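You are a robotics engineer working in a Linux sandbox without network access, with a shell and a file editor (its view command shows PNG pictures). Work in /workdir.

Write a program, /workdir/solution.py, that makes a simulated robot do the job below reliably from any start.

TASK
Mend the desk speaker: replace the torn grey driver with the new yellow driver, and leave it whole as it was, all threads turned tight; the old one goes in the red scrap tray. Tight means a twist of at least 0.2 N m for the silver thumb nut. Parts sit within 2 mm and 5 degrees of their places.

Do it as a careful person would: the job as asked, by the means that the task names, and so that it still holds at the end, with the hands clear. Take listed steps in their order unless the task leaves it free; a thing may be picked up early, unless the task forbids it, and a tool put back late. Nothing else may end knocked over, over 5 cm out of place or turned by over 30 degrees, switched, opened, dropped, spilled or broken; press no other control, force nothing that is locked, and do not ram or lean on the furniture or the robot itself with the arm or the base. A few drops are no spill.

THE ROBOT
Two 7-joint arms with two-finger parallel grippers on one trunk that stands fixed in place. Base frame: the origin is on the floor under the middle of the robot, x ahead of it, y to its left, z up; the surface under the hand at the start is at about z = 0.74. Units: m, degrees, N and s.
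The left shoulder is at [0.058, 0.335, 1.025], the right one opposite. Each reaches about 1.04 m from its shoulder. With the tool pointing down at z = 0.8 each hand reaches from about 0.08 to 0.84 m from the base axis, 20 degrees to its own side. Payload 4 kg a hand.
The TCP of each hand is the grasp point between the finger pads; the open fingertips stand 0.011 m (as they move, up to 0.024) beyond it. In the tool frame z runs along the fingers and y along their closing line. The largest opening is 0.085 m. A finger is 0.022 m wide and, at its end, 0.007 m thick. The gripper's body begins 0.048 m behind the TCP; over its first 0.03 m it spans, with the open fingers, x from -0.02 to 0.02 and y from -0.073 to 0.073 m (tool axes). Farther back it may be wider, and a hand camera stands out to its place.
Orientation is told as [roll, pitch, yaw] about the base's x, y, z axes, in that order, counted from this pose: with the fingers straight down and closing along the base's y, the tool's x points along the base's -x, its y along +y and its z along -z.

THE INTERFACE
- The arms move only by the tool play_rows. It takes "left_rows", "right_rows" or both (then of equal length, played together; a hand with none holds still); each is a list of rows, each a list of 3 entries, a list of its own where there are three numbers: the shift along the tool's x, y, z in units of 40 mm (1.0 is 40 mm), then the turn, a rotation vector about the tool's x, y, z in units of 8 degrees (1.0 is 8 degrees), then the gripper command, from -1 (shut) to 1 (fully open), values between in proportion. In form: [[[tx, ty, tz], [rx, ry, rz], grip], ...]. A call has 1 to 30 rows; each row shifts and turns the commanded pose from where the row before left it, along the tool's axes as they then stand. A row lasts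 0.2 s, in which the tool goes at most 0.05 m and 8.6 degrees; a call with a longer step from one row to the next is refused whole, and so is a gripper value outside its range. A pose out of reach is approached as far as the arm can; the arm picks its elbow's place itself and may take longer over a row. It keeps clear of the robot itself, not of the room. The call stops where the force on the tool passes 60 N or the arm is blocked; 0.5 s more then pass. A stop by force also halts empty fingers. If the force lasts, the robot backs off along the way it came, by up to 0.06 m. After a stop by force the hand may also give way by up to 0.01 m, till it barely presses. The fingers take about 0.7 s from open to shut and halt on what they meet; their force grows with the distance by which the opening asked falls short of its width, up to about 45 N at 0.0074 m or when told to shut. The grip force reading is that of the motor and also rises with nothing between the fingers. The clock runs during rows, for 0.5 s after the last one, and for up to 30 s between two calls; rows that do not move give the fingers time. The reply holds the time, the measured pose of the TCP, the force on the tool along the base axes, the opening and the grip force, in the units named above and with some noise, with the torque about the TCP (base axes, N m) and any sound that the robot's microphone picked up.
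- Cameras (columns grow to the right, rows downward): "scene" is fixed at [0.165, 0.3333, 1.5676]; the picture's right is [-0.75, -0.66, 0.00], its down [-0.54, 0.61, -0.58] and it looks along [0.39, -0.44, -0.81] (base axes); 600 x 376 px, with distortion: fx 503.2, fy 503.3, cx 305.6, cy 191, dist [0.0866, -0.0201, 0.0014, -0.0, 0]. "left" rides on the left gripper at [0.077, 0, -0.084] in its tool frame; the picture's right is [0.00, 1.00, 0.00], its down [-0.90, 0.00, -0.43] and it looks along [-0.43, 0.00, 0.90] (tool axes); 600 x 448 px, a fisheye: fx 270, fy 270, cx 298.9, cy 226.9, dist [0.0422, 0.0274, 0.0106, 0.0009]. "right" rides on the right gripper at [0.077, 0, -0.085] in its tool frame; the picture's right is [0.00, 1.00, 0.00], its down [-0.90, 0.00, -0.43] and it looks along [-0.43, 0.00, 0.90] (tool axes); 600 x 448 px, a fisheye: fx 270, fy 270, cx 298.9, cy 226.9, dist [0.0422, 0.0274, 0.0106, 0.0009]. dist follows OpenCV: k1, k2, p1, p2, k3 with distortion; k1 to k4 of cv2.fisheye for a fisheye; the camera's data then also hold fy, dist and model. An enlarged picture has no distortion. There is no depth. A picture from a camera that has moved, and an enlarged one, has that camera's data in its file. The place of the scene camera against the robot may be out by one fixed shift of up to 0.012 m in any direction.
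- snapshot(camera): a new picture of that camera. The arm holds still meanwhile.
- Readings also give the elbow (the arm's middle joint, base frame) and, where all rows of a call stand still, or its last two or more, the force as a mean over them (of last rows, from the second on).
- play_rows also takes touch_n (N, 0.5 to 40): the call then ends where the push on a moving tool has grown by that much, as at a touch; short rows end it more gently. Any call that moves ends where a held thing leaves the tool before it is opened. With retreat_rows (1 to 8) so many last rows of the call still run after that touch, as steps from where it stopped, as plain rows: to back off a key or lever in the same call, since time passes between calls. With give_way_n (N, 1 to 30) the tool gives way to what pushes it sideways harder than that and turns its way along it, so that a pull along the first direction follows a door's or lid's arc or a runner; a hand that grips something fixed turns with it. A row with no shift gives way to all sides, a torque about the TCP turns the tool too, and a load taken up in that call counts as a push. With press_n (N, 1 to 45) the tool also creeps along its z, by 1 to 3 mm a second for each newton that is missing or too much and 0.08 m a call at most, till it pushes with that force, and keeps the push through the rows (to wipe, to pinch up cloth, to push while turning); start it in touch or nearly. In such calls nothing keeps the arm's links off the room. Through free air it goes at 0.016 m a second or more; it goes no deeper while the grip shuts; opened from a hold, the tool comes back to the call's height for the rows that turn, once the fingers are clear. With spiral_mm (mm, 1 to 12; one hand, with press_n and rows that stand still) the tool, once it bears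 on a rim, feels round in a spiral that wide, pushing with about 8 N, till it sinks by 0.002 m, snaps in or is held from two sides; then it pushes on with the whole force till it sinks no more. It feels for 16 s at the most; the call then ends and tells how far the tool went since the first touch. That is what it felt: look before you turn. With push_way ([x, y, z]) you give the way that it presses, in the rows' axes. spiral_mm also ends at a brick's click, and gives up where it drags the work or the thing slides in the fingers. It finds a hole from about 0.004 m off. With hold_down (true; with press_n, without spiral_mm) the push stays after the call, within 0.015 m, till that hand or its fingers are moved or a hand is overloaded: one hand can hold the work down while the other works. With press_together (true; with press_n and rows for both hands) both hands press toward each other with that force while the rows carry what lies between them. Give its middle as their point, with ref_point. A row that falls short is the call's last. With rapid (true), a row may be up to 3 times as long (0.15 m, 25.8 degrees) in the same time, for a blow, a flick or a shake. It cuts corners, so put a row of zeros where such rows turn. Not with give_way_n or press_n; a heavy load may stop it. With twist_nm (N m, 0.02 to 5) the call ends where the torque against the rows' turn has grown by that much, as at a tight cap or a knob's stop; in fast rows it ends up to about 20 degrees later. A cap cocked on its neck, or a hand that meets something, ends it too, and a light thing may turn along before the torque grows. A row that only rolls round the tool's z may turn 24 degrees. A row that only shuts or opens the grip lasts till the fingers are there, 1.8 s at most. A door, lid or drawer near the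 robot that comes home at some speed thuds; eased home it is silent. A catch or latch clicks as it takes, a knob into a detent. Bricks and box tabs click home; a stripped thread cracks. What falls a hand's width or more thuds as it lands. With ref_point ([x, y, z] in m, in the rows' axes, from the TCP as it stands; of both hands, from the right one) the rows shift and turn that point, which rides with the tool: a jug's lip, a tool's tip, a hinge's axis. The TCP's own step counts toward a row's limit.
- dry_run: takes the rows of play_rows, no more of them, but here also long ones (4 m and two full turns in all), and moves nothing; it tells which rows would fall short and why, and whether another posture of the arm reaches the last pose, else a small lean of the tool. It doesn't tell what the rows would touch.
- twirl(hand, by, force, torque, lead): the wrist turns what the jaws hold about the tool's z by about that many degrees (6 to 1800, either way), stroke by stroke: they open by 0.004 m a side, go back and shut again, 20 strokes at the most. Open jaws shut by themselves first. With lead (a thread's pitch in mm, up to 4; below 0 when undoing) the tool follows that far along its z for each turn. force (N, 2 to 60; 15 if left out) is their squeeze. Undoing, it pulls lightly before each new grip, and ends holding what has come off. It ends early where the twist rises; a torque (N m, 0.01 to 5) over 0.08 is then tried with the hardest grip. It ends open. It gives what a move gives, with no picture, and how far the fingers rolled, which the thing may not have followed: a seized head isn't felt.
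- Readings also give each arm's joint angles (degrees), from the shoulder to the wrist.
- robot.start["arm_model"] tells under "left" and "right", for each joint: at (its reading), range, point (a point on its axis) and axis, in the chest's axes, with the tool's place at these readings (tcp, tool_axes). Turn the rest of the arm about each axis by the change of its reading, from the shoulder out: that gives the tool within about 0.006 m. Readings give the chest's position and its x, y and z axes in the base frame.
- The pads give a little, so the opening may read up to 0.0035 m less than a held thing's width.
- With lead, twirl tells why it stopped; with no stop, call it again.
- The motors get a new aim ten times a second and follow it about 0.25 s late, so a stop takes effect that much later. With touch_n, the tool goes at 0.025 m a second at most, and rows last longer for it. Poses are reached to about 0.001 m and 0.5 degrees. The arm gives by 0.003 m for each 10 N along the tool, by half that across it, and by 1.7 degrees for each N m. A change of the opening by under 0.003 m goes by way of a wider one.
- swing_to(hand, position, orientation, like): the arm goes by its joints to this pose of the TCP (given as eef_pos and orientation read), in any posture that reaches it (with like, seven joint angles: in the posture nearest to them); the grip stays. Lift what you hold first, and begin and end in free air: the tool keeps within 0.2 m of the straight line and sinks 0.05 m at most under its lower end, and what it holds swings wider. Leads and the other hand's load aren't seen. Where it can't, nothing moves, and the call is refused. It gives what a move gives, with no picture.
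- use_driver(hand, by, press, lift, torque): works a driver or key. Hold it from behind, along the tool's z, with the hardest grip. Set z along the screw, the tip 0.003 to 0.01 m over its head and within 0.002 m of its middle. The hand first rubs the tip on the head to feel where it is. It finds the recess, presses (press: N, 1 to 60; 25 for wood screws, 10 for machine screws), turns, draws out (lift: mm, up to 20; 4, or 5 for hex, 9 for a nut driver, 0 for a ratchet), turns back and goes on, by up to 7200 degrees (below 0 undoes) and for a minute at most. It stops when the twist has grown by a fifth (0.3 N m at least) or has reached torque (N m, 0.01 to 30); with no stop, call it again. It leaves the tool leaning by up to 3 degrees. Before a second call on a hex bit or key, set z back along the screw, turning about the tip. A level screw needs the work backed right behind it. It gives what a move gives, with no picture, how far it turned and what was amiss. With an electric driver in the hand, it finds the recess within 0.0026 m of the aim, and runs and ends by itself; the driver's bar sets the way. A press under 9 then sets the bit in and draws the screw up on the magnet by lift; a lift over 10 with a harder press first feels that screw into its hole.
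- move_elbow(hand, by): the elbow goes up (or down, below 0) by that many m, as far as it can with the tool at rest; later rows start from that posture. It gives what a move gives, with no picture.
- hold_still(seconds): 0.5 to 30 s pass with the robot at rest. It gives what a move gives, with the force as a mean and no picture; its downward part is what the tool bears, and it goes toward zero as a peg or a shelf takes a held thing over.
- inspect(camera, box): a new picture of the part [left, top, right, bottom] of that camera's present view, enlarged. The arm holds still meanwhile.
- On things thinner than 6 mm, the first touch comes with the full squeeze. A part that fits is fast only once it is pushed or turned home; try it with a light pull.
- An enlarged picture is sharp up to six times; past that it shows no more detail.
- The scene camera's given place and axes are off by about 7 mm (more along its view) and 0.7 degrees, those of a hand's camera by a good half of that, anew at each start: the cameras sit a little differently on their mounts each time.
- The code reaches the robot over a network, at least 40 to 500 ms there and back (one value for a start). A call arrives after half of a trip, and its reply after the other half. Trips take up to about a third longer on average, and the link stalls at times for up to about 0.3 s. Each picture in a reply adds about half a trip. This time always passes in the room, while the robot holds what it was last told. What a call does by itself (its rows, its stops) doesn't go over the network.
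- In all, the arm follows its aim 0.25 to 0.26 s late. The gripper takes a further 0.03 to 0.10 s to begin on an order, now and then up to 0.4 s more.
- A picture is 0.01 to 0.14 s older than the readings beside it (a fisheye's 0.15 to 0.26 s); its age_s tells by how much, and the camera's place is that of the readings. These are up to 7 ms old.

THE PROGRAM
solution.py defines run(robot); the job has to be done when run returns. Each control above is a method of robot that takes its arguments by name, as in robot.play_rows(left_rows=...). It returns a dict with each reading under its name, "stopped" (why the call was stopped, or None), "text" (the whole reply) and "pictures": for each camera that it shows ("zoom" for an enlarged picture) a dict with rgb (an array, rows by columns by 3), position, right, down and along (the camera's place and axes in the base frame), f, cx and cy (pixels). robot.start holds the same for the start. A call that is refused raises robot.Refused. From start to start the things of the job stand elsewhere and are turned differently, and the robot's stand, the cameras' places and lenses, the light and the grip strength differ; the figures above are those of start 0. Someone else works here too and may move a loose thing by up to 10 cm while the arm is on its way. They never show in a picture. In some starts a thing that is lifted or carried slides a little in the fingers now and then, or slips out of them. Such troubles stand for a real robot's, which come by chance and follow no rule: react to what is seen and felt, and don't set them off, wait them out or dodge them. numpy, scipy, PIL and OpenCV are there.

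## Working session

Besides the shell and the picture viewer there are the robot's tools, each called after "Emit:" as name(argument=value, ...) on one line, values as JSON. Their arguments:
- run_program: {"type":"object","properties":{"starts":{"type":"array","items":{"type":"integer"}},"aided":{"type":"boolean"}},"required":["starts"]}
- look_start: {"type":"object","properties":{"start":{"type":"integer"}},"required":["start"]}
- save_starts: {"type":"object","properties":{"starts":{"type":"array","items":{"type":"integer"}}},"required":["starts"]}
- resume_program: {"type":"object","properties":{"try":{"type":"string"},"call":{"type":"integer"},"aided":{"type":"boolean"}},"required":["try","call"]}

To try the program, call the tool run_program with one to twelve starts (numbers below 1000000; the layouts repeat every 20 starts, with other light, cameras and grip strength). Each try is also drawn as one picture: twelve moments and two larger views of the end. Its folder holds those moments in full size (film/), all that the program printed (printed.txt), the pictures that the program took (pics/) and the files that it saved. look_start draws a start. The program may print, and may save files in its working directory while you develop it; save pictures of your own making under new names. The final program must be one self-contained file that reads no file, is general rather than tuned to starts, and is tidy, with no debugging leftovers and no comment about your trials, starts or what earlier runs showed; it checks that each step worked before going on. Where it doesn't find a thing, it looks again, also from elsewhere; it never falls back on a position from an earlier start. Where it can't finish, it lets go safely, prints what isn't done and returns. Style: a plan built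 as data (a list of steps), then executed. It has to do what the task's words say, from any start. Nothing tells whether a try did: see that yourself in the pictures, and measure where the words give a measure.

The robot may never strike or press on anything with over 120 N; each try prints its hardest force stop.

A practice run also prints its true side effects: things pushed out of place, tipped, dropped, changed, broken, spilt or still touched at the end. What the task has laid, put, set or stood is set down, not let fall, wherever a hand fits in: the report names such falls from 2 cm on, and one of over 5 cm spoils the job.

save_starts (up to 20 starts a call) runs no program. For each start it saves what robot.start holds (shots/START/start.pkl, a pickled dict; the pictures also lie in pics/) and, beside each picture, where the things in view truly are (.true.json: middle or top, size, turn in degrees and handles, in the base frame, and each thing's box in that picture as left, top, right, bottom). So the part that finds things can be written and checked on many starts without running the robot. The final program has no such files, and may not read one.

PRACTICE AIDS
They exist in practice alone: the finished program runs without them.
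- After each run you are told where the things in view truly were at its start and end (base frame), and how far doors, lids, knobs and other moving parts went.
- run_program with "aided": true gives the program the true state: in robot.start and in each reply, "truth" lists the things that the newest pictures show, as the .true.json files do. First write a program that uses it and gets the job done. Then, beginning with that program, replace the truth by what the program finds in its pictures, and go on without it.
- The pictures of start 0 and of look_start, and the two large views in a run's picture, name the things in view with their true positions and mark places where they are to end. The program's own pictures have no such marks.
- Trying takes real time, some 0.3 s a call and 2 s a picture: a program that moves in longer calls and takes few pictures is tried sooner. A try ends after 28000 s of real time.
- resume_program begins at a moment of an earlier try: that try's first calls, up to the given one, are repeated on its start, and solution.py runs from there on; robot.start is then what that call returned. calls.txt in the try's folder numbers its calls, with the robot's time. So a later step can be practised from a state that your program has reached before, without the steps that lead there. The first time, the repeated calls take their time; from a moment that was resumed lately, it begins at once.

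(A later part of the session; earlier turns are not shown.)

```bash
cd /workdir && sed -n 1,440p src/e_job.py
```

```text
# ---------------------------------------------------------------- the job

HOLE, STUD_A, STUD_B = -0.024, 0.023, -0.071  # places along the cabinet
CRUISE = STUD_TOP + 0.02   # what is lowest on the hand travels at this height
LOOKOUT = TABLE + 0.3
HOME = (0.55, -0.25, 1.1)  # a place in free air at which the upper arm leans well forward
STOW = (0.33, 0.42, 1.08)  # where the left hand waits
HANDOVER = (0.42, -0.02, 0.99)
WIDE, CLOSE = (130, 30, 470, 370), (150, 80, 450, 380)
PITCH = 0.001 / 360        # rise of a nut for each degree
THREAD = 0.0061            # rise at which a nut leaves its thread
STROKE = (-350, -130)      # yaws, counted from the bearing, between which a nut is turned
SPAN = STROKE[1] - STROKE[0]
HARD, LIGHT, AJAR = 0.0, 0.0225, 0.034  # openings asked of the fingers at a nut
LOAD = 0.006               # aiming this much too low leans on a nut, so that the cabinet can't turn along
LIKELY, SURE = 0.5, 0.7    # scores from which a fallen part counts as seen
TIGHT = 0.24               # the twist that is asked for, and the reading's noise


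@dataclass(eq=False)
class Part:
    name: str
    kind: Kind
    along: float            # its place along the cabinet
    seat: float             # height of its underside there
    fitted: bool = True     # whether it is on the cabinet
    pose: np.ndarray = None  # where it was last known to lie otherwise
    laid: bool = False      # whether it has been put down there on purpose
    lost: bool = False      # whether it has fallen or been moved from there
    tumbled: bool = False   # whether it may have turned over since it was last looked at
    raised: float = 0.0     # how far a nut stands above its seat

    @property
    def width(self):
        return self.kind.size[1]

    @property
    def drop(self):
        """How far its underside hangs below the TCP."""
        return self.kind.grip + fingertip(self.width)


def make_parts():
    return {part.name: part for part in (
        Part("clamp plate", PLATE, HOLE, TABLE + 0.078),
        Part("grille", GRILLE, HOLE, TABLE + 0.082),
        Part("inner nut", NUT, STUD_A, TABLE + 0.1),
        Part("outer nut", NUT, STUD_B, TABLE + 0.1),
        Part("inner washer", WASHER, STUD_A, TABLE + 0.091),
        Part("outer washer", WASHER, STUD_B, TABLE + 0.091),
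        Part("old driver", OLD_DRIVER, HOLE, TABLE + 0.042),
        Part("new driver", NEW_DRIVER, HOLE, TABLE + 0.042, fitted=False))}


class Job:
    def __init__(self, robot):
        self.robot = robot
        self.hand, self.left = Hand(robot, "right", robot.start), Hand(robot, "left", robot.start)
        self.parts, self.bench = make_parts(), Bench()
        self.mount = np.zeros(6)
        self.cabinet = self.tray = self.across = None
        self.held = self.grasp = self.hang = None  # the held part, its place in the tool's axes and its depth below the TCP
        self.misses, self.bad_plots, self.last_drag = [], [], np.zeros(3)

    # ---- what is where

    def on_cabinet(self, along, z):
        return np.array([*(self.cabinet[:2] + along * heading(self.cabinet[5])), z, 0, 0, self.cabinet[5]])

    def seat(self, part):
        return self.on_cabinet(part.along, part.seat + np.clip(part.raised, 0, THREAD))

    def lying(self, but=None):
        return [part for part in self.parts.values()
                if part.pose is not None and not part.lost and part not in (but, self.held)]

    def boxes(self, but=None):
        """Poses and sizes of the known things on the bench."""
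        return [(self.cabinet, CABINET.size), (self.on_cabinet(HOLE, TABLE), (0.125, 0.06, 0.091)), (self.tray, TRAY.size),
                *((self.on_cabinet(stud, TABLE), (0.026, 0.026, 0.115)) for stud in (STUD_A, STUD_B)),
                *((part.pose, np.add(part.kind.size, (0.03, 0.03, 0)) if part.kind is NEW_DRIVER else part.kind.size)
                  for part in self.lying(but))]

    def fixtures(self):
        """The cabinet with what is on it and the tray's walls, more finely than their boxes."""
        walls = [(np.array([*(self.tray[:2] + 0.058 * heading(yaw)), TABLE, 0, 0, yaw]), (0.004, 0.12, 0.03))
                 for yaw in self.tray[5] + np.arange(0, 360, 90)]
        return [(self.cabinet, CABINET.size), *walls,
                *((self.on_cabinet(stud, TABLE), (0.009, 0.009, STUD_TOP - TABLE)) for stud in (STUD_A, STUD_B)),
                *((self.seat(part), part.kind.size) for part in self.parts.values() if part.fitted)]

    def crosswise(self):
        """The yaw at which the fingers close across the cabinet; always the same one of the two."""
        self.across = nearest(self.cabinet[5], bearing(self.cabinet) - 245 if self.across is None else self.across, 180)
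        return self.across

    def yaw_at(self, pose, part, wish):
        """The yaw at which the hand has the most room for a part at a pose."""
        if part.kind.symmetry:
            return nearest(pose[5], np.clip(pose[5], bearing(pose) - 255, bearing(pose) - 250), 180)
        return self.bench.best_yaw(self.boxes(part), part.kind, pose, wish)

    # ---- looking

    def held_pose(self):
        return np.array([*(self.hand.position + self.hand.tool @ self.grasp), 0, 0, self.hand.yaw])

    def look(self, box=None):
        """A picture without what the hand holds."""
        held = [(self.held_pose(), np.add(self.held.kind.size, (0.008, 0.008, 0)))] if self.held else []
        return self.hand.view(box).without(held, self.mount)

    def map_bench(self, view):
        self.bench.update(view.without([(self.cabinet, (0.2, 0.11, 0.1))], self.mount), self.mount)

    def spot(self, view, kind, around, reach, floor=TABLE, but=None):
        """The pose of a thing of this kind near a place, or None. Parts laid aside don't count, but for one."""
        for pose, score in search(view, self.mount, kind, around, reach, floor):
            twin = any(part.kind is kind and part.laid and apart(part.pose, pose) < 0.01 for part in self.lying(but))
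            if score > (0.45 if kind is CABINET else 0.62) and not twin:
                pose, _, share = fit([view], kind.outline, pose, (0.005, 0.005, 0, 0, 0, 4 * bool(kind.symmetry)), self.mount)
                if share > (0.3 if kind is TRAY else 0.5):
                    return pose
        return None

    def vantages(self, around):
        """Views from above round a place, one after another."""
        for x, y, yaw in ((0.47, 0, -185), (0.5, -0.15, -330), (0.47, 0.15, -260), (0.39, 0, -330), (0.4, -0.12, -250),
                          (0.5, 0.1, -185), (0.39, 0.08, -320), (0.5, -0.1, -185)):
            xy = np.array([x, np.clip(around[1] + y, -0.42, 0.12)])
            self.travel(xy, LOOKOUT, bearing(xy) + yaw)
            yield self.look()

    def circuit(self, around):
        """Views toward a place from all sides, one after another."""
        for side in range(180, 540, 45):
            eye = around[:2] + 0.19 * heading(bearing(around) + side)
            yaw = np.clip(nearest(side + 180, -250), -345, -160)
            xy = np.clip(eye + LENS[0] * heading(bearing(eye) + yaw), (0.28, -0.45), (0.65, 0.18))
            xy = SHOULDER + np.clip(apart(xy, SHOULDER), 0.3, 0.68) * heading(bearing(xy))
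            self.travel(xy, np.interp(xy[0], (0.42, 0.55), (LOOKOUT - 0.08, LOOKOUT)), bearing(xy) + yaw)
            view = self.look()
            self.map_bench(view)
            yield view

    def find(self, kinds, around, earlier=()):
        """Look down from one vantage after another until these kinds of thing are all seen."""
        found, views = {}, []
        for newest in self.vantages(around):
            views.append(newest)
            for kind in kinds:
                for view in (newest, *earlier):
                    if found.get(kind) is None:
                        found[kind] = self.spot(view, kind, newest.tcp, 0.42)
            if all(pose is not None for pose in found.values()):
                return [found[kind] for kind in kinds], views
        raise Trouble(f"the {' and the '.join(kind.name for kind in kinds if found[kind] is None)} can't be found")

    def sight_cabinet(self, view):
        """Bring the cabinet's pose up to date from a close view."""
        view = view.without([(self.on_cabinet(HOLE, CABINET_TOP), (0.124, 0.06, 0.021)),
                             (self.on_cabinet(STUD_A, CABINET_TOP), (0.026, 0.026, 0.05))], self.mount)
        for spread, reaches in ((0.003, (0.003, 0.0015, 0.001)), (0.01, (0.012, 0.008, 0.004, 0.002, 0.001))):
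            pose, _, share = fit([view], CABINET.outline, self.cabinet, (spread, spread, 0, 0, 0, 500 * spread),
                                 self.mount, reaches=reaches)
            if share > 0.65:
                self.cabinet = pose
                return
        raise Trouble("the cabinet isn't where it was")

    # ---- moving

    def take_posture(self):
        """Bring the shoulder round if it leans backward; it would run into its stop as the elbow comes inboard."""
        hand = self.hand
        if hand.read("joint angles")[1] < 0:
            hand.play(hand.line(z=HOME[2], lean=0, tilt=0, cant=0))
            hand.swing(HOME, -210, (10, 35, 0, 65, 0, 80, -40))

    def travel(self, xy, z, yaw, tilt=0):
        """Go up, over the work and down to a pose, and come to rest there."""
        self.take_posture()
        hand, rows = self.hand, []
        cruise = CRUISE + (self.hang if self.held else 0.024)
        if hand.tilt or hand.cant:
            rows += hand.line(z=max(hand.aim[2], cruise), step=0.02)
        if hand.aim[2] < cruise - 0.002 or rows:
            rows += hand.line(z=cruise, lean=lean_for(hand.aim, cruise), tilt=0, cant=0, step=0.035)
        if abs(yaw - hand.yaw) > 45 + 160 * apart(xy, hand.aim):
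            rows += hand.roll(yaw + bearing(hand.aim) - bearing(xy))
        rows += hand.line(xy, max(z, cruise), yaw, lean_for(xy, max(z, cruise)))
        if z < cruise:
            rows += hand.line(z=z, lean=lean_for(xy, z), tilt=tilt, step=0.022)
        hand.move(rows + hand.wait(3))

    def holds(self, part):
        return self.hand.gap > 0.008 if part.lost else part.width - 0.004 < self.hand.gap < part.width + 0.002

    def above_seat(self, part, yaw):
        self.travel(self.seat(part), CRUISE + 0.024, yaw)
        view = self.look(CLOSE)
        self.sight_cabinet(view)
        return view

    def above_lying(self, part, wish):
        """Bring the open hand over a part on the bench, following it if it has been shifted."""
        for _ in range(3):
            guess = part.pose
            self.travel(guess, guess[2] + part.kind.size[2] + 0.028 + fingertip(part.width), self.yaw_at(guess, part, wish))
            seen = self.spot(self.look(CLOSE), part.kind, guess, 0.04, guess[2], part)
            if seen is None:
                break
            part.pose = np.array([*seen[:5], nearest(seen[5], self.hand.yaw, 180)])
            if apart(seen, guess) < 0.015 and not (part.kind.symmetry and abs(part.pose[5] - self.hand.yaw) > 10):
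                return
        part.lost = True
        raise Trouble(f"the {part.name} isn't where it was seen")

    def lower_over(self, part, pose, yaw):
        """Let the open fingers down round a part, feeling for anything in the way."""
        hand = self.hand
        hand.move(hand.line(pose, pose[2] + part.kind.size[2] + 0.006 + fingertip(part.width), yaw, step=0.02), trust=0.5)
        if hand.play(hand.line(pose, pose[2] + part.drop, step=0.005), touch_n=6):
            raise Trouble(f"the fingers met something over the {part.name}")

    def fetch(self, part):
        """Take a part from wherever it is, and lift it clear."""
        hand = self.hand
        hand.opening = part.width + SLACK
        if part.fitted:
            self.above_seat(part, self.crosswise())
            pose, yaw = self.seat(part), self.crosswise()
        else:
            self.above_lying(part, self.crosswise())
            pose, yaw = part.pose, part.pose[5] if part.kind.symmetry else hand.yaw
        self.lower_over(part, pose, yaw)
        self.lift(part, pose)

    def lift(self, part, pose, sag=0.0):
        hand = self.hand
        hand.move(hand.wait(1, HARD), trust=0)
        if not self.holds(part):
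            raise Trouble(f"the fingers haven't closed on the {part.name}")
        self.held, self.grasp, self.hang = part, (pose[:3] - hand.position) @ hand.tool * (1, 0, 1), part.drop + sag
        if pose[2] > TABLE + 0.04:
            low = hand.aim[2]
            stop = hand.play(hand.line(z=max(STUD_TOP + 0.003 + self.hang, low + 0.01), step=0.005) + hand.wait(3), touch_n=9)
            if (stop or hand.read("ft_force")[2] < -5) and self.holds(part):
                hand.play(hand.line(z=low, step=0.003), touch_n=20)
                self.held = None
                raise Trouble(f"the {part.name} sticks")
        part.fitted, part.laid, part.pose = False, False, pose
        part.raised = THREAD if part.kind is NUT else 0.0
        self.check_held()

    def check_held(self):
        if not self.holds(self.held):
            raise Trouble(f"the {self.held.name} has left the fingers")

    def set_down(self, pose):
        """Set the held part down by touch and let go of it."""
        hand, part = self.hand, self.held
        self.check_held()
        touched = hand.play(hand.line(z=pose[2] + part.drop - 0.016, step=0.003), touch_n=3)
        self.check_held()
        if not touched:
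            raise Trouble(f"the {part.name} finds nothing to stand on")
        part.pose, part.laid = np.array([*self.held_pose()[:2], pose[2], 0, 0, hand.yaw]), True
        self.let_go()

    def let_go(self):
        hand, self.held = self.hand, None
        hand.move(hand.wait(1, hand.gap + SLACK) + hand.line(z=hand.aim[2] + 0.02, step=0.02))

    def lay_aside(self, tilt=0, later_tilt=0):
        """Lay the held part on free mat, leaving room to take it again and for those still to come off."""
        part = self.held
        queue = [other for other in self.parts.values()
                 if other is part or other.fitted and other.kind in (PLATE, GRILLE) and not part.lost]
        boxes = self.boxes() + [(plot, (0.04, 0.04, 0.01)) for plot in self.bad_plots]
        offset = (turned(0, tilt) @ TOOL_DOWN @ self.grasp)[0] * bool(part.lost and part.kind.symmetry)
        stances = {(0, 0), (tilt, offset), (later_tilt, 0)}
        plots = self.bench.plots(boxes, [other.kind for other in queue], self.seat(part), self.hand.yaw, stances)
        plot = plots[queue.index(part)]
        if plot is None:
            raise Trouble(f"there is no room for the {part.name}")
        self.bad_plots.append(plot)
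        self.travel(plot[:2] - offset * heading(plot[5]), TABLE + part.drop + 0.012, plot[5], tilt)
        self.bad_plots.pop()
        self.set_down(plot)

    def insert(self, part, yaw):
        """Bring the held part over its seat by sight, and down onto it by touch."""
        hand, rest = self.hand, self.seat(part)[2]
        for _ in range(3):
            self.travel(self.seat(part), STUD_TOP + 0.01 + part.drop, yaw)
            self.check_held()
            view = hand.view(CLOSE)
            seen, _, share = fit([view], part.kind.outline, self.held_pose(),
                                 (0.003, 0.003, 0, 0, 0, 3 * bool(part.kind.symmetry)), self.mount, reaches=(0.003, 0.0015, 0.001))
            seen = seen if share > 0.35 else self.held_pose()
            self.sight_cabinet(view.without([(seen, np.add(part.kind.size, (0.006, 0.006, 0)))], self.mount))
            xy = self.seat(part)[:2] + hand.position[:2] - seen[:2]
            turn = nearest(self.cabinet[5] - seen[5], 0, 180) if part.kind.symmetry else 0
            mouth = TABLE + 0.075 if part.kind is NEW_DRIVER else STUD_TOP + 0.003
            hand.move(hand.line(xy, yaw=hand.yaw + turn) + hand.line(z=mouth + part.drop, step=0.01) + hand.wait(), trust=0.8)
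            hand.play(hand.line(xy, rest + part.drop - 0.004, step=0.004), touch_n=5)
            self.check_held()
            if self.held_pose()[2] > rest + 0.003:
                hand.play(hand.wait(), trust=1.0, press_n=6, spiral_mm=3)
                self.check_held()
            if abs(self.held_pose()[2] - rest) < 0.0025 and apart(hand.position, xy) < 0.0035:
                part.fitted, part.pose = True, None
                return
            hand.play(hand.line(z=mouth + part.drop, step=0.005), touch_n=9)
        raise Trouble(f"the {part.name} doesn't go into its place")

    # ---- fallen parts

    def hideouts(self, part, view):
        """Places where a lost part may be: what a view shows on open ground, and the things that it may lie on."""
        strays = self.bench.strays(view, self.mount, self.boxes(), part.kind.colour)
        strays.sort(key=lambda place: apart(place, part.pose))
        flats = [other.pose for other in self.lying() if other.kind.symmetry]
        places = [part.pose, *strays[:6], self.tray, self.on_cabinet(0.05, TABLE), self.on_cabinet(-0.05, TABLE), *flats]
        return [place for place in places if apart(place, part.pose) < 0.35]

    def resting_places(self, part, around, reach):
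        """A grid round a place, at the heights at which a part would come to rest there."""
        steps = np.arange(-reach, reach, 0.0015)
        places = np.stack(np.meshgrid(around[0] + steps, around[1] + steps, TABLE), -1).reshape(-1, 3)
        free = self.bench.open_ground(self.boxes())[self.bench.cells(places)]
        free &= ~covers(self.tray, (0.126, 0.126), places) | covers(self.tray, (0.1, 0.1), places)
        others = [(self.seat(other) if other.fitted else other.pose, other.kind.size)
                  for other in self.parts.values() if other is not part]
        for pose, size in [(self.cabinet, CABINET.size), (self.tray, (0.12, 0.12, 0.004)), *others]:
            if size[1] > part.width:
                places[:, 2] = np.maximum(places[:, 2], (pose[2] + size[2]) * covers(pose, size, places))
            else:
                free &= ~covers(pose, np.multiply(size, 0.8), places)
        return places[free]

    def examine(self, part, view, around, reach):
        """Enlarge a place in a view. Gives how well a lost part is seen there, and its pose."""
        places = self.resting_places(part, around, reach)
        places = places[view.shows(places, self.mount)]
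        if not len(places):
            return 0.0, None
        corners = np.array([(x, y, z) for x in (-0.6, 0.6) for y in (-0.6, 0.6) for z in (0, 1)])
        pixels = view.project(places[:, None] + corners * (part.kind.size[0], part.kind.size[0], part.width), self.mount)
        box = np.clip([pixels.min((0, 1)), pixels.max((0, 1))], 0, view.rgb.shape[1::-1])
        return recognise(self.look(box.astype(int).ravel().tolist()), self.mount, part.kind, places)

    def hunt_round(self, part):
        """The pose of a lost round part, or None; two views have to agree on it."""
        def same(pose, other):
            return pose[4] == other[4] and np.linalg.norm((pose - other)[:3]) < 0.004

        sightings, best = [], (LIKELY, None)
        for view in self.circuit(part.pose):
            for first, earlier in sorted(sightings, key=lambda sighting: -sighting[0])[:3]:
                score, pose = self.examine(part, view, earlier, 0.015)
                if score > LIKELY and same(pose, earlier) and (first + score) / 2 > best[0]:
                    best = (first + score) / 2, pose
                if best[0] > SURE:
                    return best[1]
            for place in self.hideouts(part, view):
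                score, pose = self.examine(part, view, place, 0.054)
                if score > LIKELY and self.misses_at(pose) < 3 and not any(same(pose, seen) for _, seen in sightings):
                    sightings.append((score, pose))
        return best[1]

    def hunt_flat(self, part):
        """The pose of a lost flat part, or None."""
        views, steps = list(self.circuit(part.pose)), np.arange(-0.2, 0.2, 0.004)
        axes = part.pose[0] + steps, part.pose[1] + steps, TABLE + np.arange(-0.004, 0.16, 0.004)
        grid = np.stack(np.meshgrid(*axes, indexing="ij"), -1)
        ground = self.bench.open_ground(self.boxes())[self.bench.cells(grid)]
        score, pose = locate(views, self.mount, part.kind, grid, ground, self.cabinet)
        facing = [view for view in views if (view.position - pose[:3]) @ axes_of(pose)[:, 2] > 0.1]
        fitted, _, share = fit(facing, part.kind.outline, pose, (0.002, 0.002, 0.002, 3, 3, 3), self.mount,
                               reaches=(0.003, 0.002, 0.0015))
        if share > 0.5:
            pose = fitted
        elif score < 0.38:
            return None
        lowest = placed(np.insert(part.kind.outline[:, :2], 2, 0, 1), pose)[:, 2].min()
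        return pose + (0, 0, np.clip(TABLE - lowest, 0.0005, 0.002), 0, 0, 0)

    def hunt(self, part):
        """Look for a lost part from all sides of where it was lost; if that is in vain, round its seat the next time."""
        self.hand.opening = 0.085
        pose = self.hunt_flat(part) if part.kind.symmetry else self.hunt_round(part)
        if pose is None:
            part.pose = self.seat(part)
            raise Trouble(f"the {part.name} can't be found")
        part.pose = pose
        return pose

    def misses_at(self, pose):
        """How often the hand has failed to take something at a place."""
        return sum(apart(place, pose) < 0.012 for place, _ in self.misses)

    def room(self, points):
        """How far each set of points keeps from everything on the bench; it matters less to brush a loose part."""
        known = [*self.boxes(), *((part.pose, part.kind.size) for part in self.parts.values() if part.lost)]
        unknown = self.bench.heights([(pose, (*size[:2], 0)) for pose, size in known])[self.bench.cells(points)]
        beside = np.where(unknown > 0, (points[..., 2] - TABLE - unknown) / LEAFLET_SLOPE - 0.003, 1).min(-1)
        loose = room_for(points, [(part.pose, part.kind.size) for part in self.lying()])
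        return np.min([room_for(points, self.fixtures()), beside, np.maximum(loose, 0.4 * loose)], 0)

    def best_way(self, ways):
        """Of these ways, the best untried one that the arm can reach, or None; and the room that it leaves."""
        ways = [way for way in ways if way.reachable and not any(way.resembles(tried) for _, tried in self.misses)]
        if not ways:
            return None, -1.0
        rooms = self.room(np.array([way.body() for way in ways]))
        costs = [0.01 * way.rank + 2e-5 * abs(way.yaw - self.crosswise()) for way in ways]
        best = np.argmax(100 * np.minimum(rooms, 0.003) + np.minimum(rooms, 0.015) - costs)
        return ways[best], rooms[best]

    def come_at(self, way, beyond):
        """Bring the fingers along their axis to a way's point, feeling for anything in the way. Gives how far they fall short."""
        hand = self.hand
        goal = way.tip - way.axes[:, 2] * fingertip(way.width)
        start, end = goal - 0.04 * way.axes[:, 2], goal + beyond * way.axes[:, 2]
        hand.opening = way.opening
        self.travel(start, max(start[2], CRUISE + 0.024 + 0.06 * np.hypot(*way.axes[:2, 2])), way.yaw)
        hand.move(hand.line(lean=way.lean, tilt=way.tilt, cant=way.cant) + hand.wait(2))
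        hand.play(hand.line(z=start[2], step=0.005) + hand.line(end, end[2], step=0.005), touch_n=6)
        return np.linalg.norm(goal - hand.position)

    def take_fallen(self, part, pose, way):
        self.misses.append((pose, way))
        if self.come_at(way, 0.002 if part.kind.symmetry else 0.0005) > 0.006:
            raise Trouble(f"the fingers met something over the {part.name}")
        slant = max(np.hypot(*axes_of(pose)[2, :2]), abs(heading(way.leaving)[1]))
        self.lift(part, pose, (part.kind.size[0] / 2 + apart(way.tip, pose)) * slant * bool(part.kind.symmetry))
```

```bash
cd /workdir && sed -n 440,860p src/e_job.py
```

```text
        self.lift(part, pose, (part.kind.size[0] / 2 + apart(way.tip, pose)) * slant * bool(part.kind.symmetry))
        self.misses.clear()

    def drag(self, part, pose, plain):
        """Draw a part to where the plain way of taking it has room, with the shut fingertips pressed on it."""
        hand = self.hand
        shifts = np.array([(*(far * heading(way)), 0) for far in (0.035, 0.055) for way in range(0, 360, 15)])
        rim = placed(np.insert(part.kind.outline[:, :2], 2, 0, 1), pose) * (1, 1, 0) + (0, 0, TABLE + 0.003)
        paths = self.room(rim + shifts[:, None, None] * np.linspace(0.25, 1, 4)[:, None, None]).min(1)
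        rooms = self.room(plain.body() + shifts[:, None] + (0, 0, 0.002))
        distances = np.linalg.norm(pose[:2] + shifts[:, :2] - SHOULDER, axis=1)
        scores = np.minimum(rooms, 0.012) + 2 * np.minimum(paths, 0) - 0.3 * np.maximum(abs(distances - 0.48) - 0.14, 0)
        if self.misses_at(pose):
            scores -= 8 * np.maximum(shifts @ self.last_drag, 0)
        shift = self.last_drag = shifts[scores.argmax()]
        way, _ = self.best_way(pressing_ways(placed(np.array([0, 0, part.kind.size[2]]), pose) + 0.1 * shift))
        if way is None:
            raise Trouble(f"the fingers can't get at the {part.name}")
        self.misses.append((pose, way))
        if self.come_at(way, 0.008) < 0.015:
            hand.play(hand.line(hand.aim + shift, step=0.004), trust=1.0, press_n=3)
            part.pose = pose + (*shift, 0, 0, 0)
        hand.play(hand.line(z=hand.aim[2] + 0.02, lean=lean_for(hand.aim, hand.aim[2] + 0.03), step=0.01))

    def feel_at_seat(self, part):
        """Take a part out and lay it aside, if it has fallen into its seat or is caught on the way there."""
        hand = self.hand
        hand.opening = min(0.085, 1.5 * part.width)
        seat = self.seat(part)
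        self.travel(seat, CRUISE + 0.024, self.crosswise())
        hand.play(hand.line(seat, seat[2] + part.drop, step=0.005), touch_n=6)
        if hand.position[2] < seat[2] + part.drop + 0.008:
            hand.move(hand.wait(1, part.width - 0.008), trust=0)
            if hand.gap > part.width - 0.003:
                self.lift(part, seat)
                return self.lay_aside()
            hand.move(hand.wait(1, min(0.085, 1.5 * part.width)))

    def retrieve(self, part):
        """Find a lost part and lay it upright on the mat, turning it a part of the way at a time."""
        flat = bool(part.kind.symmetry)
        if not flat and apart(part.pose, self.seat(part)) < 0.06:
            self.feel_at_seat(part)
        for _ in range(10):
            pose = self.hunt(part)
            ways, tries = list((flat_ways if flat else round_ways)(part.kind, pose)), self.misses_at(pose)
            way, room = self.best_way(ways)
            if pose[2] < TABLE + 0.04 and (tries % 2 == 0 if room < -0.003 else tries % 3 == 2):
                self.drag(part, pose, min(ways, key=lambda way: way.rank))
                continue
            if way is None:
                raise Trouble(f"the fingers can't get at the {part.name}")
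            self.take_fallen(part, pose, way)
            self.lay_aside(way.leaving, FORWARD if pose[4] == UPSIDE_DOWN and way.tilt == way.leaving else 0)
            if flat or not pose[4]:
                part.lost, part.tumbled = False, part.kind is GRILLE
                return
        raise Trouble(f"the {part.name} doesn't get back onto the mat")

    def face_down(self, grille):
        """Whether the grille lies face down, as a slanting look along it tells."""
        self.hand.opening = 0.085
        self.above_lying(grille, self.hand.yaw)
        view = self.look(CLOSE)
        return bars_sunk(view, self.mount, fit([view], GRILLE.outline, grille.pose, (0.003, 0.003, 0, 0, 0, 2), self.mount)[0])

    def turn_over(self, part):
        """Hand one end of a flat part to the left hand, which gives it half a turn, and take it back."""
        hand, left = self.hand, self.left
        self.fetch(part)
        self.travel(HANDOVER, HANDOVER[2], -270)
        hand.move(hand.wait(3), trust=1.0)
        end, level = hand.aim + hand.tool @ self.grasp + (0, part.kind.size[0] / 2, part.kind.size[2] / 2), hand.aim[2]
        posture, left.opening = left.read("joint angles"), 0.035
        try:
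            left.move(left.line(end + (0, 0.07, 0), end[2], cant=-90) + left.wait(5), trust=1.0)
            left.move(left.line(end, end[2], step=0.005), touch_n=6)
            left.move(left.wait(1, HARD), trust=0)
            if left.gap < part.kind.size[2] / 2:
                raise Trouble(f"the left hand hasn't closed on the {part.name}")
            hand.move(hand.wait(1, 0.085) + hand.line(z=level + 0.07, step=0.02), trust=0)
            left.move(left.roll(left.yaw + 180, step=12) + left.wait(2), trust=0)
            hand.move(hand.line(z=level - 0.002, step=0.005), trust=0, touch_n=6)
            hand.move(hand.wait(1, HARD), trust=0)
        finally:
            left.play(left.wait(1, 0.035))
            left.play([left.row(left.aim + (0, 0.025, 0), left.axes) for _ in range(4)])
            left.swing(STOW, 0, posture)
        self.check_held()
        self.lay_aside()

    def face_up(self, grille):
        for _ in range(3):
            if not self.face_down(grille):
                grille.tumbled = False
                return
            self.turn_over(grille)
        raise Trouble("the grille doesn't come face up")

    # ---- turning nuts

    def reach_nut(self, nut, end):
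        """Bring the open fingers round a nut on its stud, unless they are there."""
        hand = self.hand
        if apart(hand.aim, self.seat(nut)) > 0.004 or hand.aim[2] > STUD_TOP + nut.drop:
            hand.opening = nut.width + SLACK
            self.above_seat(nut, bearing(self.seat(nut)) + STROKE[end])
            self.lower_over(nut, self.seat(nut), hand.yaw)

    def grip_nut(self, nut, by, opening):
        """Close on a nut with room in the wrist to turn it by some degrees."""
        hand, seat = self.hand, self.seat(nut)
        low, high = bearing(seat) + np.array(STROKE)
        rows = []
        if not low - 5 < hand.yaw + by < high + 5:
            rows = hand.wait(1, AJAR) + hand.line(seat, seat[2] + nut.drop) + hand.roll(high if by < 0 else low) + hand.wait()
        if rows or hand.opening != opening:
            hand.move(rows + hand.wait(1, opening), trust=0.15)
        if not self.holds(nut):
            raise Trouble(f"the fingers haven't closed on the {nut.name}")

    def stroke(self, nut, by, opening=LIGHT, **options):
        """Turn a nut by some degrees, below 0 down its thread. Tells whether the turn ended early."""
        hand, pressing = self.hand, "press_n" in options
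        self.grip_nut(nut, by, opening)
        start = hand.yaw
        stop = hand.play(hand.roll(start + by, 0 if pressing else by * PITCH), trust=1.0 if pressing else 0.15, **options)
        nut.raised += (hand.yaw - start) * PITCH
        return bool(stop)

    def lean_on(self, depth):
        self.hand.move(self.hand.line(z=self.hand.aim[2] - depth, step=0.002), trust=0)

    def comes_off(self):
        """A light pull, bit by bit: whether the gripped nut follows it."""
        hand = self.hand
        hand.move(hand.wait(1, HARD), trust=0)
        low = hand.position[2]
        for _ in range(8):
            hand.move(hand.line(z=hand.aim[2] + 0.002) + hand.wait(3), trust=0)
            if hand.read("ft_force")[2] < -4.5:
                break
            if hand.position[2] > low + 0.004:
                return True
        hand.move(hand.line(z=hand.aim[2] - 0.002), trust=0)
        return False

    def bear(self, nut):
        """Turn a nut down until the twist rises. Gives the degrees that this took."""
        self.reach_nut(nut, 1)
        start = nut.raised
        for _ in range(16):
            if self.stroke(nut, -SPAN, twist_nm=0.08):
                turn, nut.raised = (start - nut.raised) / PITCH, 0.0
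                return turn
        raise Trouble(f"the {nut.name} doesn't come to bear")

    def ease(self, nut, by):
        """Turn a nut back by some degrees and let go of it."""
        count = int(np.ceil(by / SPAN))
        for _ in range(count):
            self.stroke(nut, by / count, HARD)
        self.hand.move(self.hand.wait(1, AJAR))

    # ---- the steps

    def stow_left_hand(self):
        self.left.move(self.left.line(STOW, STOW[2]))

    def survey(self):
        """Find the cabinet, the tray and the new driver, and map the free mat."""
        starts = [View(self.robot.start["pictures"][hand.side], hand.position, hand.tool, hand.gap)
                  for hand in (Hand(self.robot, side, self.robot.start) for side in ("left", "right"))]
        around = self.spot(starts[1], CABINET, self.hand.position, 0.45)
        (self.cabinet, self.tray, self.parts["new driver"].pose), views = self.find(
            [CABINET, TRAY, NEW_DRIVER], self.hand.position if around is None else around, starts)
        for view in starts + views:
            self.map_bench(view)

    def calibrate(self):
        """Learn how the camera sits on the hand, from views of the cabinet from several sides."""
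        views = []
        for along, z, yaw in ((0, 0.27, -185), (STUD_B, 0.16, -160), (0, 0.22, -250), (STUD_A, 0.156, STROKE[0])):
            xy = self.cabinet[:2] + along * heading(self.cabinet[5])
            self.travel(xy, TABLE + z, bearing(xy) + yaw)
            views.append(self.look(WIDE))
        pose, mount, share = fit(views, CABINET.outline, self.cabinet, (0.01, 0.01, 0, 0, 0, 3), np.zeros(6),
                                 (0.004, 0.004, 0.006, 0.5, 0.5, 0.5), (0.012, 0.008, 0.005, 0.003, 0.002, 0.001, 0.001))
        if share < 0.75:
            raise Trouble("the views of the cabinet don't agree")
        self.cabinet, self.mount = pose, mount

    def unscrew(self, nut):
        hand = self.hand
        if nut.fitted:
            self.reach_nut(nut, 0)
            self.map_bench(self.look())
            self.grip_nut(nut, SPAN, HARD)
            self.lean_on(LOAD)
            hand.move(hand.roll(hand.yaw + 60, step=12), trust=0)
            self.lean_on(-LOAD)
            nut.raised += 60 * PITCH
            self.stroke(nut, SPAN - 60)
            for _ in range(17):
                self.stroke(nut, SPAN)
                if nut.raised > THREAD - 0.0003 and self.comes_off():
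                    break
            else:
                raise Trouble(f"the {nut.name} doesn't come off")
            self.lift(nut, np.array([*self.seat(nut)[:2], hand.position[2] - nut.drop, 0, 0, 0]))
            self.lay_aside()
        self.remove(nut)

    def remove(self, part):
        if not part.laid:
            self.fetch(part)
            self.map_bench(self.look())
            self.lay_aside()

    def scrap(self, part):
        if not part.laid or apart(part.pose, self.tray) > 0.03:
            self.fetch(part)
            self.put_in_tray(part)
        self.travel(part.pose, CRUISE + 0.024, self.hand.yaw)
        view = self.look()
        tray, seen = self.spot(view, TRAY, part.pose, 0.05), self.spot(view, part.kind, part.pose, 0.05, TABLE + 0.004, part)
        if tray is None or seen is None or apart(seen, tray) > 0.04:
            part.lost = True
            raise Trouble(f"the {part.name} isn't seen in the tray")

    def put_in_tray(self, part):
        for _ in range(3):
            goal = self.tray + (0, 0, 0.004, 0, 0, 0)
            boxes = [box for box in self.boxes() if box[0] is not self.tray]
            yaw = self.bench.best_yaw([*boxes, (self.tray, (0.12, 0.12, 0))], part.kind, goal, self.hand.yaw)
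            self.travel(goal, CRUISE + part.drop, yaw)
            self.check_held()
            seen = self.spot(self.look(), TRAY, goal, 0.15)
            self.tray = self.find([TRAY], goal)[0][0] if seen is None else seen
            if apart(self.tray, goal) < 0.025:
                break
        else:
            raise Trouble("the tray isn't where it was seen")
        z = goal[2] + part.drop + 0.016
        outward = part.drop * np.sin(np.radians(lean_for(self.tray, z))) * heading(bearing(self.tray))
        self.hand.move(self.hand.line(self.tray[:2] - outward) + self.hand.line(z=z, lean=lean_for(self.tray, z), step=0.022))
        self.set_down(goal)

    def sits(self, part):
        """Whether a part is seen in its place on the cabinet."""
        view = self.above_seat(part, self.hand.yaw)
        seat = self.seat(part)
        seen, _, share = fit([view], part.kind.outline, seat, (0.003, 0.003, 0, 0, 0, 2 * bool(part.kind.symmetry)),
                             self.mount, reaches=(0.003, 0.0015, 0.001))
        return share > 0.3 and apart(seen, seat) < 0.003

    def check(self, part):
        if not self.sits(part):
            raise Trouble(f"the {part.name} doesn't look seated")

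    def install(self, part):
        if not (part.fitted and self.sits(part)):
            self.fetch(part)
            self.insert(part, self.crosswise())
            self.let_go()
            self.check(part)

    def start_nut(self, nut):
        """Set a nut on its stud and turn it until the thread holds it."""
        hand = self.hand
        if nut.fitted:
            self.reach_nut(nut, 1)
        else:
            self.fetch(nut)
            self.insert(nut, bearing(self.seat(nut)) + STROKE[1])
            self.held = None
        for _ in range(3):
            for _ in range(3):
                self.stroke(nut, -160, press_n=3)
            if not self.comes_off():
                return
            nut.raised = THREAD
            hand.play(hand.line(z=nut.seat + THREAD + nut.drop - 0.002, step=0.002), touch_n=3)
        raise Trouble(f"the thread doesn't take the {nut.name}")

    def run_down(self, nut):
        """Turn a nut down to just short of its washer; alone it would tip the plate."""
        self.reach_nut(nut, 1)
        while nut.raised > 0.001:
            if self.stroke(nut, -SPAN, twist_nm=0.08):
                nut.raised = 0.0
                return self.ease(nut, 660)
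        self.hand.move(self.hand.wait(1, AJAR))

    def level(self, outer, inner):
        """Bring both nuts close to bearing with the plate level; it rocks on the driver's rim.

        If the inner nut bears soon after the outer one was eased, it has been holding its end down.
        """
        for _ in range(4):
            self.bear(outer)
            self.ease(outer, 220)
            turn = self.bear(inner)
            self.ease(inner, 45 if turn > 100 else 440)
            if 100 < turn < 800:
                return
        raise Trouble("the plate doesn't come level")

    def tighten(self, nut):
        """Turn a nut home in small steps, reading the twist after each."""
        hand, twists = self.hand, [0.0, 0.0]
        self.bear(nut)
        self.grip_nut(nut, -110, HARD)
        self.lean_on(LOAD)
        while len(twists) < 24 and twists[1] < TIGHT + 0.08:
            hand.move(hand.roll(hand.yaw - 5) + hand.wait(2), trust=0)
            twists = sorted([*twists, hand.read("wrist_torque")[2]], reverse=True)
        self.lean_on(-LOAD / 2)
        hand.move(hand.wait(1, AJAR))
        if twists[1] < TIGHT:
            raise Trouble(f"the {nut.name} doesn't get tight")

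    def withdraw(self):
        hand = self.hand
        if self.held:
            hand.play(hand.line(z=TABLE + self.held.drop - 0.002, step=0.005), touch_n=3)
            self.let_go()
        self.travel(hand.aim, LOOKOUT, hand.yaw)

    # ---- when a step fails

    def free_hand(self):
        """Get back to an empty hand and a fresh picture of the bench."""
        hand = self.hand
        hand.follow(1.0)
        if self.held and not self.holds(self.held):
            self.held.pose, self.held.lost, self.held.laid = np.array([*hand.position[:2], TABLE, 0, 0, 0]), True, False
            self.held = None
        if not self.held:
            hand.play(hand.wait(1, min(hand.gap + SLACK, 0.085)))
        if self.cabinet is not None:
            with suppress(Trouble):  # a fallen part may hide its marks
                (self.cabinet,), views = self.find([CABINET], self.cabinet)
                self.map_bench(views[-1])
        if self.held:
            self.lay_aside()

    def recover(self):
        self.free_hand()
        for part in self.parts.values():
            if part.lost:
                self.retrieve(part)
            if part.tumbled:
                self.face_up(part)

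    def give_up(self):
        """Put down what is held and take the hand away, as far as that can be done."""
        for action in (self.free_hand, self.withdraw):
            try:
                action()
            except (Trouble, self.robot.Refused) as trouble:
                print(f"While stopping: {trouble}")


ATTEMPTS = 6
PLAN = [
    (Job.stow_left_hand,),
    (Job.survey,),
    (Job.calibrate,),
    (Job.unscrew, "inner nut"),
    (Job.unscrew, "outer nut"),
    (Job.remove, "inner washer"),
    (Job.remove, "outer washer"),
    (Job.remove, "grille"),
    (Job.remove, "clamp plate"),
    (Job.scrap, "old driver"),
    (Job.install, "new driver"),
    (Job.install, "clamp plate"),
    (Job.install, "grille"),
    (Job.install, "inner washer"),
    (Job.install, "outer washer"),
    (Job.start_nut, "inner nut"),
    (Job.run_down, "inner nut"),
    (Job.start_nut, "outer nut"),
    (Job.level, "outer nut", "inner nut"),
    (Job.tighten, "outer nut"),
    (Job.tighten, "inner nut"),
    (Job.check, "inner nut"),
    (Job.check, "outer nut"),
    (Job.withdraw,),
]


def describe(action, *names):
    return f"{action.__name__.replace('_', ' ')} {' and '.join(names)}".strip()


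def perform(job, action, *names):
    """Do one step, with a fresh look before each further attempt. Tells whether it worked."""
    for attempt in range(ATTEMPTS):
        try:
            if attempt:
                job.recover()
            action(job, *(job.parts[name] for name in names))
            return True
        except (Trouble, job.robot.Refused) as trouble:
            print(f"{describe(action, *names)}: {trouble}")
    return False


def run(robot):
    job = Job(robot)
    for index, step in enumerate(PLAN):
        if not perform(job, *step):
            job.give_up()
            print("Not done: " + "; ".join(describe(*left) for left in PLAN[index:]))
            return
    print("The speaker is mended.")
```

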